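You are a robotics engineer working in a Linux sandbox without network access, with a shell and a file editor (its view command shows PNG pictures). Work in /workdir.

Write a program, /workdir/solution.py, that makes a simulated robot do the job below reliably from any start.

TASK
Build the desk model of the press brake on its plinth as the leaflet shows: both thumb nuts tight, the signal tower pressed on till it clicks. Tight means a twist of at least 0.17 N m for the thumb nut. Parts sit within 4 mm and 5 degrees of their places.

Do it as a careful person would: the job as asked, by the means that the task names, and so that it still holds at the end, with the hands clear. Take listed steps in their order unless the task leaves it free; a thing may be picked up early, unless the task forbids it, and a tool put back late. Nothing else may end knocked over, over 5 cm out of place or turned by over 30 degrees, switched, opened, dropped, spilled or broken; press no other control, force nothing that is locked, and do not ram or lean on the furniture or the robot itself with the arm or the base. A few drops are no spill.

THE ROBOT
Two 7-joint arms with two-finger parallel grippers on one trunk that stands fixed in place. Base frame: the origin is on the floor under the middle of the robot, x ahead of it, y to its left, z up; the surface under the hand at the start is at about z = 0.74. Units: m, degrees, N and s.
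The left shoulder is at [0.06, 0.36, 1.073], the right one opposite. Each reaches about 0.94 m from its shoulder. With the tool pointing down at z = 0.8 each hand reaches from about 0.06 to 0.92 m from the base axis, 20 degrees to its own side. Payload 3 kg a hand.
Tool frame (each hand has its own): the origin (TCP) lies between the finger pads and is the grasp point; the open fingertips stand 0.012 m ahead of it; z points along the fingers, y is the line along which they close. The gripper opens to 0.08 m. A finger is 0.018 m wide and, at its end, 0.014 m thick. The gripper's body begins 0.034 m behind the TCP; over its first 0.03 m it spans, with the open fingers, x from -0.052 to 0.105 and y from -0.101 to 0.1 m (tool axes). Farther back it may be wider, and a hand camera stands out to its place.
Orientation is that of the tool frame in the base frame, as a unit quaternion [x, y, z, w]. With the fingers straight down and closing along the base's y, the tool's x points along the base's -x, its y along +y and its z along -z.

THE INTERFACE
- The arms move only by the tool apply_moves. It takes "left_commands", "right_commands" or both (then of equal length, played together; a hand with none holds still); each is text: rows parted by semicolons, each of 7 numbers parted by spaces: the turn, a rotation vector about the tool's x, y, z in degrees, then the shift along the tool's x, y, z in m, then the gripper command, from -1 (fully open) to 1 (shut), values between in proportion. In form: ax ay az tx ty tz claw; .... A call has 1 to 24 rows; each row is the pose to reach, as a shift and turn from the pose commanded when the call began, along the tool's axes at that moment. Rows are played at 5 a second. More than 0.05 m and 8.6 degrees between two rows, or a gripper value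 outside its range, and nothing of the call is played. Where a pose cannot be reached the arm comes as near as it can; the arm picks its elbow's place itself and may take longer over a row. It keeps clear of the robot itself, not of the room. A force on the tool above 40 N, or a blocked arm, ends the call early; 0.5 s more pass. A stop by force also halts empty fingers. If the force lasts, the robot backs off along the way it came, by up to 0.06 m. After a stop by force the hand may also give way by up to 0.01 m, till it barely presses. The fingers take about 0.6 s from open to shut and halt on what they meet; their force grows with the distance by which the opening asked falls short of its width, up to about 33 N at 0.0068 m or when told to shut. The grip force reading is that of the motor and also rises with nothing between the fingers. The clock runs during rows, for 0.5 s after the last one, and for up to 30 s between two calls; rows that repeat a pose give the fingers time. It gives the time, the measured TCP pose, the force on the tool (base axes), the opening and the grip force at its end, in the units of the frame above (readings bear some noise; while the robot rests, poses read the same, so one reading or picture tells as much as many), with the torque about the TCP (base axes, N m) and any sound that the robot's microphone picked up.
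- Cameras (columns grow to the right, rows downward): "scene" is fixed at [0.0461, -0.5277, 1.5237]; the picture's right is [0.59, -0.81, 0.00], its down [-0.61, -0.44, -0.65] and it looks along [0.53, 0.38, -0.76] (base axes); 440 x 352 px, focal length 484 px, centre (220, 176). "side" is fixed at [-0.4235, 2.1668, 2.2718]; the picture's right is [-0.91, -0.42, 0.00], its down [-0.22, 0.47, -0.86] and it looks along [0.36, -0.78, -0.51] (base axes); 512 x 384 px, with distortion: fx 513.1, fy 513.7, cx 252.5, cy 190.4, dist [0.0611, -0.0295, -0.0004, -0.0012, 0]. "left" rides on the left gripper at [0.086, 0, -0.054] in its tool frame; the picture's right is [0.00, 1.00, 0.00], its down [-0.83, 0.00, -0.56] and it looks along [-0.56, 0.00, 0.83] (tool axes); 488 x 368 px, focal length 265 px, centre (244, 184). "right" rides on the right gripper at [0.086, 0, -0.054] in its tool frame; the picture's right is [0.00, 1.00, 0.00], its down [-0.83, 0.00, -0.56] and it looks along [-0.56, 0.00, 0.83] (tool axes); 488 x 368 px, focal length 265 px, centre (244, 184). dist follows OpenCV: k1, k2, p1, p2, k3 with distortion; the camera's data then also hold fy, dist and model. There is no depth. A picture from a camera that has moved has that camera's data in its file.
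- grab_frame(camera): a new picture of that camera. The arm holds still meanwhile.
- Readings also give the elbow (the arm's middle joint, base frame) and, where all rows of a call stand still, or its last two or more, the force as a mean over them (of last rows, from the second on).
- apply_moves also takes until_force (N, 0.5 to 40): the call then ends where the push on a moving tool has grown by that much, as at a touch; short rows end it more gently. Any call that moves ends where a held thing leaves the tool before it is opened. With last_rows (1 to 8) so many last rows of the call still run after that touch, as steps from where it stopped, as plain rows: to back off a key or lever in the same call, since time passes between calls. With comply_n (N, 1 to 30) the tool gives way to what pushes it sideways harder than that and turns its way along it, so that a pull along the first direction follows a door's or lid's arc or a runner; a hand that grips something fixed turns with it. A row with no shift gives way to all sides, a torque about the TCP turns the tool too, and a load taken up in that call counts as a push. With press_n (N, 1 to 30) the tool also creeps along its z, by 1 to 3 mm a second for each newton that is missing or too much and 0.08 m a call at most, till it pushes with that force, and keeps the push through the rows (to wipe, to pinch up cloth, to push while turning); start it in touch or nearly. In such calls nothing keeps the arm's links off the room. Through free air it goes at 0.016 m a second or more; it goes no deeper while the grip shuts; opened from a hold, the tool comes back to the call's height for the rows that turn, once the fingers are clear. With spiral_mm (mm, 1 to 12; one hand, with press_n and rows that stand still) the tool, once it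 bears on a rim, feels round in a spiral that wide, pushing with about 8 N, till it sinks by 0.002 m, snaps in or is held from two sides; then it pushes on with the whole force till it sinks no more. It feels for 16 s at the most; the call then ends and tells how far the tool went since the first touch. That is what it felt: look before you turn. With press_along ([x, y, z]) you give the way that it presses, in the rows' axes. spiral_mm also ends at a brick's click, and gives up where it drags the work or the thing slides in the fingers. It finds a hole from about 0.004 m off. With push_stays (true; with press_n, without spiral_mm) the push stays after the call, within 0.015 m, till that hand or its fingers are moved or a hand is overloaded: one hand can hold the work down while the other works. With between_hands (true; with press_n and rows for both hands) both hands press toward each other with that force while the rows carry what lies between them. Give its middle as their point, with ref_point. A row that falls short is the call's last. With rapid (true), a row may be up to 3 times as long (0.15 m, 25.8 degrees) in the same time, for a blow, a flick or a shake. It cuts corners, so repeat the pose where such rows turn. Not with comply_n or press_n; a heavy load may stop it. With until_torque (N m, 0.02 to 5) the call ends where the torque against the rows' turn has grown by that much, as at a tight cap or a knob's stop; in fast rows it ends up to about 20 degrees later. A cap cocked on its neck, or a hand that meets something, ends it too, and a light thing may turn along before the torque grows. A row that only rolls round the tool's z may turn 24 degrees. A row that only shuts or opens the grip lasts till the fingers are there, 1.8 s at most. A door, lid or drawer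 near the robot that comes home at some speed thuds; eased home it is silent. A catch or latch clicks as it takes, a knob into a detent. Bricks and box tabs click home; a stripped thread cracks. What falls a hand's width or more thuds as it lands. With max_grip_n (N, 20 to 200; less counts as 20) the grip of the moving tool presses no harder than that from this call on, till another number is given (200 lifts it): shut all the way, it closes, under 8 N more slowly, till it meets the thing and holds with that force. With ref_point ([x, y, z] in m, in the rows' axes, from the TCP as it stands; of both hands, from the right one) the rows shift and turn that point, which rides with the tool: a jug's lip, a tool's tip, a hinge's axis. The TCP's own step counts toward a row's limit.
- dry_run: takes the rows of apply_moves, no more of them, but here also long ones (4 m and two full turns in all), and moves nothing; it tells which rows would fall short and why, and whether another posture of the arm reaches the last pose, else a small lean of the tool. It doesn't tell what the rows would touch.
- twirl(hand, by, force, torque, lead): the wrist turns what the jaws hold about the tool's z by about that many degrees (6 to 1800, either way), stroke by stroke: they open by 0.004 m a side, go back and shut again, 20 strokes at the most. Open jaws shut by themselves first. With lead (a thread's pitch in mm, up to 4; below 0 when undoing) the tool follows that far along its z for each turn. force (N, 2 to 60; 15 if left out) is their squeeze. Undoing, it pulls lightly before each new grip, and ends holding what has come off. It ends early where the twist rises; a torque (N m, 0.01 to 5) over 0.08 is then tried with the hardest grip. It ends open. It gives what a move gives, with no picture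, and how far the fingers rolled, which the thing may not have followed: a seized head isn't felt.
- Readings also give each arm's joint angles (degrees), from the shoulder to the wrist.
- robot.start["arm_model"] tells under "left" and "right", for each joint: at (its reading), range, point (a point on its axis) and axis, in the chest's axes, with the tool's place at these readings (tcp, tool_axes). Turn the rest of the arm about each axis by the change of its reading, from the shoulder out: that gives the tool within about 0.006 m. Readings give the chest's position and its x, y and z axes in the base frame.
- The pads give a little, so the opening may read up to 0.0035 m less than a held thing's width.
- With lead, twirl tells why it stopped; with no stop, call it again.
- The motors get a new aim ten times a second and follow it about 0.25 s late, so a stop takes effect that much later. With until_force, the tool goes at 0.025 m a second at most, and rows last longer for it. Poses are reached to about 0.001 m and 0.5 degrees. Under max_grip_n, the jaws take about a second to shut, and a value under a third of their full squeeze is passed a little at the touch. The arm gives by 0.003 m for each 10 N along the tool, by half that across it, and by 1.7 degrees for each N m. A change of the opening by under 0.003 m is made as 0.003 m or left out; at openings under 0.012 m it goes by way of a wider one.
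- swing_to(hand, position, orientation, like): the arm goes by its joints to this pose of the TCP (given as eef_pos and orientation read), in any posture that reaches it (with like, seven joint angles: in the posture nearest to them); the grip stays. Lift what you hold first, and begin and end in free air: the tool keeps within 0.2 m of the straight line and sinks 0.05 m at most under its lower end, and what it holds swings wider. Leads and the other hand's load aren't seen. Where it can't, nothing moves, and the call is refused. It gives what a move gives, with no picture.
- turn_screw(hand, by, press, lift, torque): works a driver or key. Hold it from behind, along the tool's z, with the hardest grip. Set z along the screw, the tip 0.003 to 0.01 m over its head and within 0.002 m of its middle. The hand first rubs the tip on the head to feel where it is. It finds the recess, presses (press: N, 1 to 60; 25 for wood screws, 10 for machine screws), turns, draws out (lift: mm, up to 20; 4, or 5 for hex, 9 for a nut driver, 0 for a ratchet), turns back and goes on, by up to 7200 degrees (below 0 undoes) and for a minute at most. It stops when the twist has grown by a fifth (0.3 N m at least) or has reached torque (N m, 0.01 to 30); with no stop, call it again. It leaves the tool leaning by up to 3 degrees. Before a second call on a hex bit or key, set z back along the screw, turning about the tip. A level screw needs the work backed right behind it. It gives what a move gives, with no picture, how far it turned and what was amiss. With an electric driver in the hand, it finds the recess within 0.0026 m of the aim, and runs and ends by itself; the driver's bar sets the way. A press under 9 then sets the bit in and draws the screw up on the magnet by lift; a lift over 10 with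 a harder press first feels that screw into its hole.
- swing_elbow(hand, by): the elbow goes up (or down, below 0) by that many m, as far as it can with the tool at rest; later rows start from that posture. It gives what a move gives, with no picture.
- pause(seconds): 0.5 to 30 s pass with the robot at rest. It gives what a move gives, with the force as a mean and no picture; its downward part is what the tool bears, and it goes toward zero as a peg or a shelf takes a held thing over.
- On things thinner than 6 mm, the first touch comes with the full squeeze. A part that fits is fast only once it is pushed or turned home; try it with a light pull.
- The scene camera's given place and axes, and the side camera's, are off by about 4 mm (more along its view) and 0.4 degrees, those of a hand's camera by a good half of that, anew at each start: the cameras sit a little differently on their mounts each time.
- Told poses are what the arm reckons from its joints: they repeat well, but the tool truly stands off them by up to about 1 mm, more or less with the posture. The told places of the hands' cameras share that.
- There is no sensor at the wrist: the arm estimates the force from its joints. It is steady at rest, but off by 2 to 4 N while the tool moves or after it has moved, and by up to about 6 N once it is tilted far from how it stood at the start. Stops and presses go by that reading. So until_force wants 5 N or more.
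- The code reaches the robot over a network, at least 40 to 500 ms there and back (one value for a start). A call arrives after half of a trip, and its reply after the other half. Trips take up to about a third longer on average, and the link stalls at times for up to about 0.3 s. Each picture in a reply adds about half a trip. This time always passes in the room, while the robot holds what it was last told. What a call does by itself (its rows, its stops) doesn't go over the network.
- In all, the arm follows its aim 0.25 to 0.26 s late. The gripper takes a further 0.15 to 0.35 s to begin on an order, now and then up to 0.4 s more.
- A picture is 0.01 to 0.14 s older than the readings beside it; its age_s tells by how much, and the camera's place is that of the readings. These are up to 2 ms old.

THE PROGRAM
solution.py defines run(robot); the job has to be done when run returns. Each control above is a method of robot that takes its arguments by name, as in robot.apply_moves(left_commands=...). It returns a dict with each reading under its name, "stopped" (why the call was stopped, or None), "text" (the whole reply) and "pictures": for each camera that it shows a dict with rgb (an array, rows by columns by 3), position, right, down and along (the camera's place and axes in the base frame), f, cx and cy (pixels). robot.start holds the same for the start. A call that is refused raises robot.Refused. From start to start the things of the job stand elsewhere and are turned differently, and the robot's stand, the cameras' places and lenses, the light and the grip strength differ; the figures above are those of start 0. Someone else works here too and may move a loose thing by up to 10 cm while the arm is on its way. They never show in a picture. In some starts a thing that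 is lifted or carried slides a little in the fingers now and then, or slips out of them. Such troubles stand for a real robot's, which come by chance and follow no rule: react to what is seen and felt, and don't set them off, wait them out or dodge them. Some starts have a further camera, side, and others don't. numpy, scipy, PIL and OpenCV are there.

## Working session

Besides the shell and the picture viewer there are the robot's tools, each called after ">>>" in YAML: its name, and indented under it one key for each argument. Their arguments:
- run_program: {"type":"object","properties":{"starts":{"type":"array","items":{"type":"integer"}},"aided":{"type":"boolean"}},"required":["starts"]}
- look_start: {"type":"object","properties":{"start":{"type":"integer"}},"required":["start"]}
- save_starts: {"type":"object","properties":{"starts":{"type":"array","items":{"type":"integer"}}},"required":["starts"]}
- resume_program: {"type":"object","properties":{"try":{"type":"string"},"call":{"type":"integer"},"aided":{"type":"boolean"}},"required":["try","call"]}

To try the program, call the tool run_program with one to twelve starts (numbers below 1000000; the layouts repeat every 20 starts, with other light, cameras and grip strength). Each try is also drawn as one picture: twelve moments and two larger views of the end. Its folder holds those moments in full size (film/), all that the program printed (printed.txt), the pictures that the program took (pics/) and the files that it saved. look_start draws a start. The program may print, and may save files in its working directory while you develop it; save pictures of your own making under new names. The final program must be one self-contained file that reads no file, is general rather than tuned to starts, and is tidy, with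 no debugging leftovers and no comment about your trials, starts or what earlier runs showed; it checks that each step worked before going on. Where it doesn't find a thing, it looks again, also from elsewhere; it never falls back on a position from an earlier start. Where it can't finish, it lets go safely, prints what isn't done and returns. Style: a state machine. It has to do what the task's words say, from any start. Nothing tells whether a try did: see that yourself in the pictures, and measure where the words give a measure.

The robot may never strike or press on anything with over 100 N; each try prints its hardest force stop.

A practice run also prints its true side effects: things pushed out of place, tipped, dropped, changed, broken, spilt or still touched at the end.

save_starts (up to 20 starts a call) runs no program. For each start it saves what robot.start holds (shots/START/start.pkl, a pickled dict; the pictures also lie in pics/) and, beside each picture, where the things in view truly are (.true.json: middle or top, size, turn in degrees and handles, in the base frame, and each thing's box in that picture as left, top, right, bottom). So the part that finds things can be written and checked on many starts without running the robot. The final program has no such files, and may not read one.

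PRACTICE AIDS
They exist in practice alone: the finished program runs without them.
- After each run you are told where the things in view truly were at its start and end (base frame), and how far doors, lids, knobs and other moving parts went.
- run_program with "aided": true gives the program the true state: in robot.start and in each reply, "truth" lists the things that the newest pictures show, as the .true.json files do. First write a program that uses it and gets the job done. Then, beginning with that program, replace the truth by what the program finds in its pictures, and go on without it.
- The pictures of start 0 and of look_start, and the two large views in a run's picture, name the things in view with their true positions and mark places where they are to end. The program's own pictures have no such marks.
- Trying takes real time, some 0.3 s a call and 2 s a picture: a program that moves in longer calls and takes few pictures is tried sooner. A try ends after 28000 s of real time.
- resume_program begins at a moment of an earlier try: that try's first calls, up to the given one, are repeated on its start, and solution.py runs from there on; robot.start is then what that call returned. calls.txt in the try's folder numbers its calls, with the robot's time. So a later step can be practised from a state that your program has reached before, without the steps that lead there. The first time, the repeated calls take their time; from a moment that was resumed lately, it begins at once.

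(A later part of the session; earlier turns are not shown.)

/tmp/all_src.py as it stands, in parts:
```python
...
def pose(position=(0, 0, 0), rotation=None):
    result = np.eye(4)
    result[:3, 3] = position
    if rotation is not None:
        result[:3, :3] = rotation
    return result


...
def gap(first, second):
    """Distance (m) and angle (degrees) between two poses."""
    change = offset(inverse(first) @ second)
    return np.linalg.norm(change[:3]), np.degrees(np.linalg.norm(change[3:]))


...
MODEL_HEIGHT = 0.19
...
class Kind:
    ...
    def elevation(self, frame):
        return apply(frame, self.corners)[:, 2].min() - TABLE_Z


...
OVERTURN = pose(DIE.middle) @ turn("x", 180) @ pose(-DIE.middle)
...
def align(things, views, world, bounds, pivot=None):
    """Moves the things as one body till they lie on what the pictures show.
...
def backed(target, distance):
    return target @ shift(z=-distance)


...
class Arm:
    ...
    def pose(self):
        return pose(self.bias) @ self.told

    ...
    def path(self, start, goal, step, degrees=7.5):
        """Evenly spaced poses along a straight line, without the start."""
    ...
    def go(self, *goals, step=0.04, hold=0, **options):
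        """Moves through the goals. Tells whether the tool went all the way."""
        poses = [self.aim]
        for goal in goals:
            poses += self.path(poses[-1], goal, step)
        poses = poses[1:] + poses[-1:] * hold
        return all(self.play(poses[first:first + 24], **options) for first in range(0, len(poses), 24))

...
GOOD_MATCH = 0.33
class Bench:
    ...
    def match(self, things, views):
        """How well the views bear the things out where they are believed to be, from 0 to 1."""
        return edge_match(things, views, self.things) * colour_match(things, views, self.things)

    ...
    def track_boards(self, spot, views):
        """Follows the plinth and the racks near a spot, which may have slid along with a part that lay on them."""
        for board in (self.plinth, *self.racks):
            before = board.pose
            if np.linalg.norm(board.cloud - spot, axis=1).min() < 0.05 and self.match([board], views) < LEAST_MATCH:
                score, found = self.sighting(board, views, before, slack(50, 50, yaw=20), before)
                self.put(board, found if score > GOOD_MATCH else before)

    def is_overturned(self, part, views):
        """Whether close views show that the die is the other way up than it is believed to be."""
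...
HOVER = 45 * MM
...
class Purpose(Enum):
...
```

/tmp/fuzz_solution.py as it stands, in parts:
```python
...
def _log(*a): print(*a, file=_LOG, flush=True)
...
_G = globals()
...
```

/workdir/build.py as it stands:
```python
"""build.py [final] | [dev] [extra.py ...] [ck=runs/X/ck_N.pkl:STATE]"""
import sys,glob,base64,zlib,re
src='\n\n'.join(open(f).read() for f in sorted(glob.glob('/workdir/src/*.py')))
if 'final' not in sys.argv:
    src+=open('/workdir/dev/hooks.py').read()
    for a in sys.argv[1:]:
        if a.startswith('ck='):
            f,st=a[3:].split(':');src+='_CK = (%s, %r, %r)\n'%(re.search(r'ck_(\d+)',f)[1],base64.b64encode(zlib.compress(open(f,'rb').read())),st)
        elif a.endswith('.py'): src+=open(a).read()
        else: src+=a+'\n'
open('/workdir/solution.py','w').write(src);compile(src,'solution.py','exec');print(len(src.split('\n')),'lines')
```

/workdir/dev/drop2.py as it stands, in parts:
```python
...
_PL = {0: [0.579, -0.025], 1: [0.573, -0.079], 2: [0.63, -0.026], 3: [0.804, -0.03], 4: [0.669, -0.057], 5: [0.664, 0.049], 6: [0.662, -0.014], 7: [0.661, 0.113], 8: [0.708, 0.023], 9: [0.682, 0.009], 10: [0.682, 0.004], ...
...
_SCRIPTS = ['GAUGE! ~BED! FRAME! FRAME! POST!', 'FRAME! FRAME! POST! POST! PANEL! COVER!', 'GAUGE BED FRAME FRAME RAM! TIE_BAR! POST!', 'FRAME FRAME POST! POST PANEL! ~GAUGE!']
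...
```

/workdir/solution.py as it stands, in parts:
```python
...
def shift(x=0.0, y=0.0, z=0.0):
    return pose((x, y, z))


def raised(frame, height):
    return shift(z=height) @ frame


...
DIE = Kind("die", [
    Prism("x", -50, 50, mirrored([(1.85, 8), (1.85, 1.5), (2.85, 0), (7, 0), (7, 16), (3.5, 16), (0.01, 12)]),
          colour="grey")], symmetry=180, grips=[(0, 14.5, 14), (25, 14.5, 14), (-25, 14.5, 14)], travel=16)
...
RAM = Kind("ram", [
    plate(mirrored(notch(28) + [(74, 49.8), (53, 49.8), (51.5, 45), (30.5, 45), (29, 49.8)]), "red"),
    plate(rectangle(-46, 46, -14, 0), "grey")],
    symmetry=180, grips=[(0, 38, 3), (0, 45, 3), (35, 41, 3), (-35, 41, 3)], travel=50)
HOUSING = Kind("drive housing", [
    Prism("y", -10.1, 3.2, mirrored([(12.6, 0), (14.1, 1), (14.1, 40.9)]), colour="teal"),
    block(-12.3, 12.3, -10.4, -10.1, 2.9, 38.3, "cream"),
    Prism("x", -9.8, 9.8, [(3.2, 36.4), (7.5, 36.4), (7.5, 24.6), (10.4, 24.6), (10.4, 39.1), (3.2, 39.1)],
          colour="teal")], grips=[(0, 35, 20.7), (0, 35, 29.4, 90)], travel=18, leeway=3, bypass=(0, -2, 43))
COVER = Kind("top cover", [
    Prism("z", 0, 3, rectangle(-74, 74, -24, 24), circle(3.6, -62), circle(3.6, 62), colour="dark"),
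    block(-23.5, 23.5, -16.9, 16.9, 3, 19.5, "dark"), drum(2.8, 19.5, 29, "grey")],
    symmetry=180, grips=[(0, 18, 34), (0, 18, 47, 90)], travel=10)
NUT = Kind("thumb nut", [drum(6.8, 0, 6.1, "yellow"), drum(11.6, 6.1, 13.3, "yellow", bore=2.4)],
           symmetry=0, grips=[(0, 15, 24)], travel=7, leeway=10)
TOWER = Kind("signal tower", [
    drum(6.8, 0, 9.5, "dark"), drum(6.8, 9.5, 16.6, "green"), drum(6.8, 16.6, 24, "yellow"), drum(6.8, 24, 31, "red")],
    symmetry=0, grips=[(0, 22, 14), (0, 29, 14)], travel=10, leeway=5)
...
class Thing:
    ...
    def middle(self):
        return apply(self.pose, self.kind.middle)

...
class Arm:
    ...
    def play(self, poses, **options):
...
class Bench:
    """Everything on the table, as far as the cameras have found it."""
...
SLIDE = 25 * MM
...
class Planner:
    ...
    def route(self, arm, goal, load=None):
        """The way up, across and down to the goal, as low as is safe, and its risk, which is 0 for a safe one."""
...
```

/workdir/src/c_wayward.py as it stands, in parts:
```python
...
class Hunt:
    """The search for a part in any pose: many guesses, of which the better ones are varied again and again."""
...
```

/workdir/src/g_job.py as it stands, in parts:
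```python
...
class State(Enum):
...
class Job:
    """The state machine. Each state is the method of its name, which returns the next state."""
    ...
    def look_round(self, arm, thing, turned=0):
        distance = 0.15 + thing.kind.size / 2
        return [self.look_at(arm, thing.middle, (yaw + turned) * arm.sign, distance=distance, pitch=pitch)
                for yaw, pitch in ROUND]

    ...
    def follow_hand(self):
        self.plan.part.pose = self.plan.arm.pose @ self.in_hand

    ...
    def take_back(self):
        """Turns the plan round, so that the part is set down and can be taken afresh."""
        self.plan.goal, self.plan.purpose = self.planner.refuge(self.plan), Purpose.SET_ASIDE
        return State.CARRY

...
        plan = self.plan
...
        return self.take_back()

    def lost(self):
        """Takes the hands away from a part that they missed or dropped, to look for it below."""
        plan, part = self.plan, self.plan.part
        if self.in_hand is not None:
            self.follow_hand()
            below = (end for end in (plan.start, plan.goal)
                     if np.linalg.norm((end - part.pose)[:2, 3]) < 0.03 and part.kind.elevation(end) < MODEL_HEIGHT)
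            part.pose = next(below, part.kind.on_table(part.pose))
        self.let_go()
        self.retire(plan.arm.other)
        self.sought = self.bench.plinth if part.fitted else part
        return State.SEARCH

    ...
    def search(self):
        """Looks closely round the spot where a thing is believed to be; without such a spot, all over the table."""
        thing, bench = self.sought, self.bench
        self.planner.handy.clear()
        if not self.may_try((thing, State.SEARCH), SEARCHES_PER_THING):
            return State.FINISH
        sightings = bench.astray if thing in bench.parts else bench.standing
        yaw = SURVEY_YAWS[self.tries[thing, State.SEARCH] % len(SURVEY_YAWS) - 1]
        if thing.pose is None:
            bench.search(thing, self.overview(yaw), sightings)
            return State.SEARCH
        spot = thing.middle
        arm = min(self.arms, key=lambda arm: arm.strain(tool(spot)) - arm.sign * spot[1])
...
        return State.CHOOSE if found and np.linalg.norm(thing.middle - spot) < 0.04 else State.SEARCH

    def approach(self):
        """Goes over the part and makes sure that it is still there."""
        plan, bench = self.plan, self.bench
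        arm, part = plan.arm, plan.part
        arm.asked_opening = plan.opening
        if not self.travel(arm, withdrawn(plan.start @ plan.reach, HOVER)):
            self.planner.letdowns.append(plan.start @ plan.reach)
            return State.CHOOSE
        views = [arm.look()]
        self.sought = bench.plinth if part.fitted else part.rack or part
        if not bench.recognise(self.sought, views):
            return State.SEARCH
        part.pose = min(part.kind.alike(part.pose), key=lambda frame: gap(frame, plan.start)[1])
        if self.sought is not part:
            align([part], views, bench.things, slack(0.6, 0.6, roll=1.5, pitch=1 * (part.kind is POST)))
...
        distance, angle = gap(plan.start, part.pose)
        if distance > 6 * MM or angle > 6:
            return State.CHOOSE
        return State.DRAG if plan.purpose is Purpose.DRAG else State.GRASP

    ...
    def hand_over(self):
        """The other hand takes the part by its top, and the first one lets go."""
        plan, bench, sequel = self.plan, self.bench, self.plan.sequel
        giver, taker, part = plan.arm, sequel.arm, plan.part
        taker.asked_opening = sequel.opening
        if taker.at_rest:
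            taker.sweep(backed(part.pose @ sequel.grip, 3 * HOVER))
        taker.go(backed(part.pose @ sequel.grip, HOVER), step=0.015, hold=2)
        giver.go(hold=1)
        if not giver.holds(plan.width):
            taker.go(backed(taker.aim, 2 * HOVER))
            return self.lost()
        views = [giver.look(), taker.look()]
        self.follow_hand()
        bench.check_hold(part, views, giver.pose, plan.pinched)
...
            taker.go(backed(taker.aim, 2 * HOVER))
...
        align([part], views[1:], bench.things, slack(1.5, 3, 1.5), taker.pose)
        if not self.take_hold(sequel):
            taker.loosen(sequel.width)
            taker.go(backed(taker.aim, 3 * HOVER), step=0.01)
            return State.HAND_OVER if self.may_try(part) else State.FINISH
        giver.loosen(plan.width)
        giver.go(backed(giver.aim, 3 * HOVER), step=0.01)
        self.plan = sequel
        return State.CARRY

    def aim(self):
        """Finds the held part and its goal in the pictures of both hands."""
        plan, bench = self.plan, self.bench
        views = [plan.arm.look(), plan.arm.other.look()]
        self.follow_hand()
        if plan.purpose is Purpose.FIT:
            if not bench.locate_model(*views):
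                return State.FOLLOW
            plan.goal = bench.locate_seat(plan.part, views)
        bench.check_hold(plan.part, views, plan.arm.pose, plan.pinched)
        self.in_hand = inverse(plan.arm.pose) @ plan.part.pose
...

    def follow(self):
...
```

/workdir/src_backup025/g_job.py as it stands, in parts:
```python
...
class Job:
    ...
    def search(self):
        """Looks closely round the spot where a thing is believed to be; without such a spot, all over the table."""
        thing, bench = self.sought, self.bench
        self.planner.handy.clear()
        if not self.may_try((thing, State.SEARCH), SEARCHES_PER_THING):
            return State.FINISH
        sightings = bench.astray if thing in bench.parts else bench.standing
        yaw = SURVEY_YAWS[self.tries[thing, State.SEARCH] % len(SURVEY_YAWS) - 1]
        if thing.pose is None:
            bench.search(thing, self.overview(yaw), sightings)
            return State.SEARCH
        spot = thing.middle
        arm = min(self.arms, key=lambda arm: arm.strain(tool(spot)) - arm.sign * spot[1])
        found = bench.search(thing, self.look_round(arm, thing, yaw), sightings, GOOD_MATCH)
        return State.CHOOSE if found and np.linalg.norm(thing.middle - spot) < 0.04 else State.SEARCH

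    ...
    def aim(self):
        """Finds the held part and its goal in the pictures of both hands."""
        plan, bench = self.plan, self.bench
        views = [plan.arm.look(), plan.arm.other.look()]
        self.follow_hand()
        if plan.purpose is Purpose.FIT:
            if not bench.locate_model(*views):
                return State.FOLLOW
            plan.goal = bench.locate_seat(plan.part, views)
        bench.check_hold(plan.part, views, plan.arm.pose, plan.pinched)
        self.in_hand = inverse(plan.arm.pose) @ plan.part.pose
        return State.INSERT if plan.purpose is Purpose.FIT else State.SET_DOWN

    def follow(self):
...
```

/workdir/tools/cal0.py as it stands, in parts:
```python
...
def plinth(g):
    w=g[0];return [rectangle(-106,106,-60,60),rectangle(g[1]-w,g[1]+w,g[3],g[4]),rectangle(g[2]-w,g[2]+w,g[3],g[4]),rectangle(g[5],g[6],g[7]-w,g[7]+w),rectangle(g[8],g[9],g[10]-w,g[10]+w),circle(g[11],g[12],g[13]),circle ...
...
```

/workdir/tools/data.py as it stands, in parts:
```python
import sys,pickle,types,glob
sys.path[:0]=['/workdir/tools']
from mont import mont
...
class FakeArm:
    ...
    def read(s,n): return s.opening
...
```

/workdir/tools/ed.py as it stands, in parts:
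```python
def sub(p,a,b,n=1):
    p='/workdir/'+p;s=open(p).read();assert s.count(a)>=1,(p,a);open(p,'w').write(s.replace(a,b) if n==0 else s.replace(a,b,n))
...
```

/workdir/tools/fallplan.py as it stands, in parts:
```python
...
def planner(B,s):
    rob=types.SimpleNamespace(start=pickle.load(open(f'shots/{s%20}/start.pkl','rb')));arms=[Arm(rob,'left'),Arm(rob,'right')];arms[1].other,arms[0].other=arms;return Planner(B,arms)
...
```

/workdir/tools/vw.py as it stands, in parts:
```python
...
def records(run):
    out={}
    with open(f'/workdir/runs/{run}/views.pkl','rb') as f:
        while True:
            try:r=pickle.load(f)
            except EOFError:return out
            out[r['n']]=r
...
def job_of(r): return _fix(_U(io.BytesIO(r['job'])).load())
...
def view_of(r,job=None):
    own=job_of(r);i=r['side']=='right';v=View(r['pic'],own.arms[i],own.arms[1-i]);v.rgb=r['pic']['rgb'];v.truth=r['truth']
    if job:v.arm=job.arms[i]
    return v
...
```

View /workdir/view/v.png

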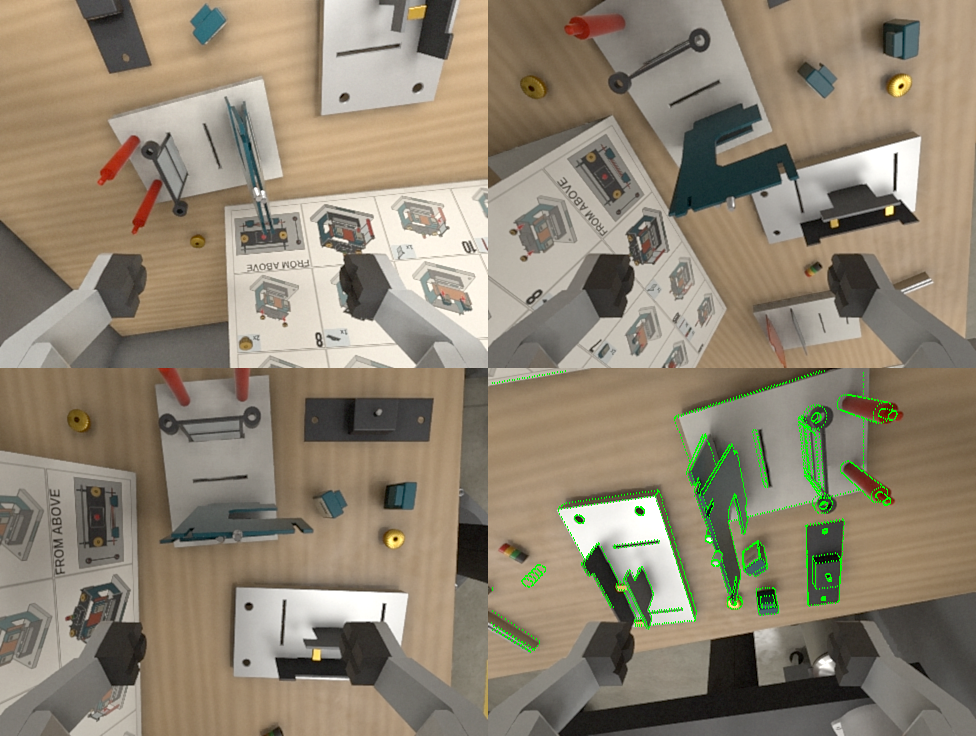

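```bash
cd /workdir; grep -c "is_overturned" src/g_job.py; cat > /tmp/e3.py <<'E'
import sys;sys.path[:0]=['/workdir/tools']
from ed import *
assert 'is_overturned' not in open('/workdir/src/g_job.py').read()
sub('src/g_job.py','''    def lost(self):''','''    def overturn(self):
        """Takes a held part to be the other way up from now on, and puts it back."""
        plan = self.plan
        plan.start, plan.goal, self.in_hand = (frame @ OVERTURN for frame in (plan.start, plan.goal, self.in_hand))
        return self.take_back()

    def lost(self):''')
sub('src/g_job.py','''        found = bench.search(thing, self.look_round(arm, thing, yaw), sightings, GOOD_MATCH)
''','''        views = self.look_round(arm, thing, yaw)
        if thing in bench.parts:
            bench.track_boards(spot, views)
        found = bench.search(thing, views, sightings, GOOD_MATCH)
''')
sub('src/g_job.py','''        distance, angle = gap(plan.start, part.pose)
''','''        elif abs(part.pose[2, 2]) > 0.7 and bench.is_overturned(part, views):
            part.pose = part.pose @ OVERTURN
        distance, angle = gap(plan.start, part.pose)
''')
sub('src/g_job.py','''        align([part], views[1:], bench.things''','''        if bench.is_overturned(part, views) and part.kind.elevation(plan.start) < MODEL_HEIGHT:
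            taker.go(backed(taker.aim, 2 * HOVER))
            return self.overturn()
        align([part], views[1:], bench.things''')
sub('src/g_job.py','''        return State.INSERT if plan.purpose is Purpose.FIT else State.SET_DOWN
''','''        if plan.purpose is not Purpose.FIT:
            return State.SET_DOWN
        return self.overturn() if bench.is_overturned(plan.part, views) else State.INSERT
''')
E
python /tmp/e3.py; diff src/g_job.py src_backup025/g_job.py | head -60
cat > /tmp/f162.py <<'E'
import sys;sys.path[:0]=['/workdir/tools']
from vw import *
import data as D
cv2.setNumThreads(1)
if sys.argv[1]=='old': exec(open('/workdir/src_backup025/c_wayward.py').read(),vars(D))
R=records('021_start162');vs=[view_of(R[n]) for n in range(52,56)];i0=D.Hunt.__init__;o=[]
for seed in range(8):
    def init(s,*a): i0(s,*a);s.dice=np.random.default_rng(seed)
    D.Hunt.__init__=init
    j=job_of(R[55]);j.bench.search(j.sought,vs,j.bench.astray,0);o.append('%.2f'%j.bench.match([j.sought],vs))
print(sys.argv[1],*o)
E
export OMP_NUM_THREADS=1; python /tmp/f162.py old & python /tmp/f162.py new; wait
```

```text
0
141,146d140
<     def overturn(self):
<         """Takes a held part to be the other way up from now on, and puts it back."""
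<         plan = self.plan
<         plan.start, plan.goal, self.in_hand = (frame @ OVERTURN for frame in (plan.start, plan.goal, self.in_hand))
<         return self.take_back()
< 
206,209c200
<         views = self.look_round(arm, thing, yaw)
<         if thing in bench.parts:
<             bench.track_boards(spot, views)
<         found = bench.search(thing, views, sightings, GOOD_MATCH)
---
>         found = bench.search(thing, self.look_round(arm, thing, yaw), sightings, GOOD_MATCH)
227,228d217
<         elif abs(part.pose[2, 2]) > 0.7 and bench.is_overturned(part, views):
<             part.pose = part.pose @ OVERTURN
297,299d285
<         if bench.is_overturned(part, views) and part.kind.elevation(plan.start) < MODEL_HEIGHT:
<             taker.go(backed(taker.aim, 2 * HOVER))
<             return self.overturn()
321,323c307
<         if plan.purpose is not Purpose.FIT:
<             return State.SET_DOWN
<         return self.overturn() if bench.is_overturned(plan.part, views) else State.INSERT
---
>         return State.INSERT if plan.purpose is Purpose.FIT else State.SET_DOWN
old 0.34 0.39 0.34 0.34 0.41 0.34 0.34 0.33
new 0.34 0.33 0.33 0.34 0.33 0.45 0.33 0.33
```

```bash
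cd /workdir; python - <<'E'
import sys;sys.path[:0]=['/workdir/tools']
from ed import *
sub('src/g_job.py','''        plan = self.plan
        self.follow_hand()
        passing = plan.purpose is Purpose.HAND_OVER
        over = plan.goal if passing else raised(plan.goal @ pose(plan.part.kind.bypass), SLIDE)
''','''        plan, bypass = self.plan, self.plan.part.kind.bypass
        self.follow_hand()
        passing = plan.purpose is Purpose.HAND_OVER
        over = plan.goal if passing else raised(plan.goal @ shift(*bypass[:2]), bypass[2] + SLIDE)
''')
PL=[l for l in open('/workdir/dev/drop2.py') if l.startswith('_PL')][0]
open('/workdir/dev/drop3.py','w').write('''
# ---- practice: let parts go on their way, and mislead about the die
_rng = np.random.default_rng(); _S = _types.SimpleNamespace(todo=None, blind=0)
'''+PL+'''_SCRIPTS = {0: 'FLIP1 HOUSING TOWER', 1: 'FLIP2 NUT', 2: 'DIE RAM NUT', 6: 'DIE HOUSING NUT', 8: 'DIE RAM TOWER', 9: 'RAM COVER TOWER',
            10: 'DIE HOUSING TOWER', 11: 'HOUSING COVER NUT', 13: 'DIE NUT TOWER', 17: 'HOUSING NUT TOWER'}
_choose0, _carry0, _finish0, _over0 = Job.choose, Job.carry, Job.finish, Bench.is_overturned
def _choose(s):
    b = s.bench
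    if _S.todo is None:
        lay = min(_PL, key=lambda k: np.linalg.norm(b.plinth.middle[:2] - _PL[k])); _S.todo = _SCRIPTS.get(lay, '').split(); _log('     script', lay, _S.todo)
    if _S.todo and _S.todo[0].startswith('FLIP') and len(b.model) == 3:
        _S.blind = int(_S.todo.pop(0)[-1]); b.parts[2].pose = b.parts[2].pose @ OVERTURN
    return _choose0(s) if _D.clock < 1250 else State.FINISH
def _over(b, part, views):
    r = _over0(b, part, views)
    if part.kind is DIE:
        _log('     overturned?', r, 'blind', _S.blind)
        if _D.state in ('approach', 'hand_over')[:_S.blind]: return False
        _S.blind = 0
    return r
def _carry(s):
    p = s.plan; part = p.part; arm = p.arm; name = next((n for n in _S.todo if _G.get(n) is part.kind), None)
    if not name or p.purpose is not Purpose.FIT or p.pinched: return _carry0(s)
    _S.todo.remove(name); s.follow_hand(); _log('DROP', part.kind.name, '@%d' % _D.n)
    poses = [arm.aim]
    for g in s.planner.route(arm, raised(p.goal @ pose(part.kind.bypass), SLIDE) @ inverse(s.in_hand), part)[0]: poses += arm.path(poses[-1], g, .03)
    k = min(int(_rng.integers(1, 7)), len(poses) - 4)
    arm.play(poses[1:k + 1]); arm.asked_opening = p.width + .02; arm.play(poses[k + 1:k + 4])
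    return s.lost()
def _finish(s):
    b = s.bench; left = [p for step in b.steps for p in step if not p.fitted]
    if left and s.in_hand is None and _D.clock < 1100 and _S.todo:
        step = next(st for st in b.steps if left[0] in st); bad = [p for p in step if not p.fitted and not p.rack]
        if bad and all(p.kind in (DIE, HOUSING, NUT, TOWER) for p in bad):
            _log('GIVEUP', bad[0].kind.name, '@%d' % _D.n); step[:] = [p for p in step if p not in bad]; return State.CHOOSE
    return _finish0(s)
Job.choose, Job.carry, Job.finish, Bench.is_overturned = _choose, _carry, _finish, _over
''')
E
python build.py dev/drop3.py '_STOP = lambda job: len(job.bench.model) > 3'; cp solution.py /tmp/dev_flip.py; cp solution_027.py solution.py
export OMP_NUM_THREADS=1 SOL=/tmp/dev_flip.py; python tools/sim.py 160 2>&1 | tail -5 & python tools/sim.py 161 2>&1 | tail -5; wait; for s in 160 161; do grep -E "^[A-Z]|overturned" runs/sim_s${s}_0/log.txt | sed -n '/APPROACH.*die/,$p' | cut -c1-50 | sed 's/ @.*//;s/  */ /g' | tr '\n' ';'; echo; done
```

```text
2263 lines
Not done: side frame, side frame, ram, tie bar, drive housing, drive housing, top cover, thumb nut, thumb nut, fence post, fence post, signal tower, fence panel
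160 unfitted: ['side frame', 'side frame', 'ram', 'tie bar', 'drive housing', 'drive housing', 'top cover', 'thumb nut', 'thumb nut', 'fence post', 'fence post', 'signal tower', 'fence panel'] clock 314 cpu 52
Not done: side frame, side frame, ram, tie bar, drive housing, drive housing, top cover, thumb nut, thumb nut, fence post, fence post, signal tower, fence panel
161 unfitted: ['side frame', 'side frame', 'ram', 'tie bar', 'drive housing', 'drive housing', 'top cover', 'thumb nut', 'thumb nut', 'fence post', 'fence post', 'signal tower', 'fence panel'] clock 323 cpu 53
APPROACH HAND_OVER die right cost 6.2 pitch 0 grip; overturned? True blind 1;GRASP die;CARRY die;HAND_OVER die; overturned? True blind 1;CARRY die;AIM die;SET_DOWN die;CHOOSE ;APPROACH FIT die right cost 0.6 pitch 0 grip [ 0. ; overturned? False blind 0;GRASP die;CARRY die;AIM die; overturned? False blind 0;INSERT die;RELEASE die;INSPECT die;STOP;FINISH die;
APPROACH HAND_OVER die right cost 6.1 pitch 0 grip; overturned? True blind 2;GRASP die;CARRY die;HAND_OVER die; overturned? True blind 2;CARRY die;AIM die; overturned? True blind 2;CARRY die;AIM die;SET_DOWN die;CHOOSE ;APPROACH HAND_OVER die left cost 6.0 pitch 0 grip ; overturned? False blind 0;GRASP die;CARRY die;HAND_OVER die; overturned? False blind 0;CARRY die;AIM die; overturned? False blind 0;INSERT die;RELEASE die;INSPECT die;STOP;FINISH die;
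```

```bash
cd /workdir; python build.py dev/drop3.py; rm -rf src_backup028; cp -r src src_backup028; df -h /workdir | tail -1
```

```text
2262 lines
/dev/vda        252G   11G   71G  13% /
```

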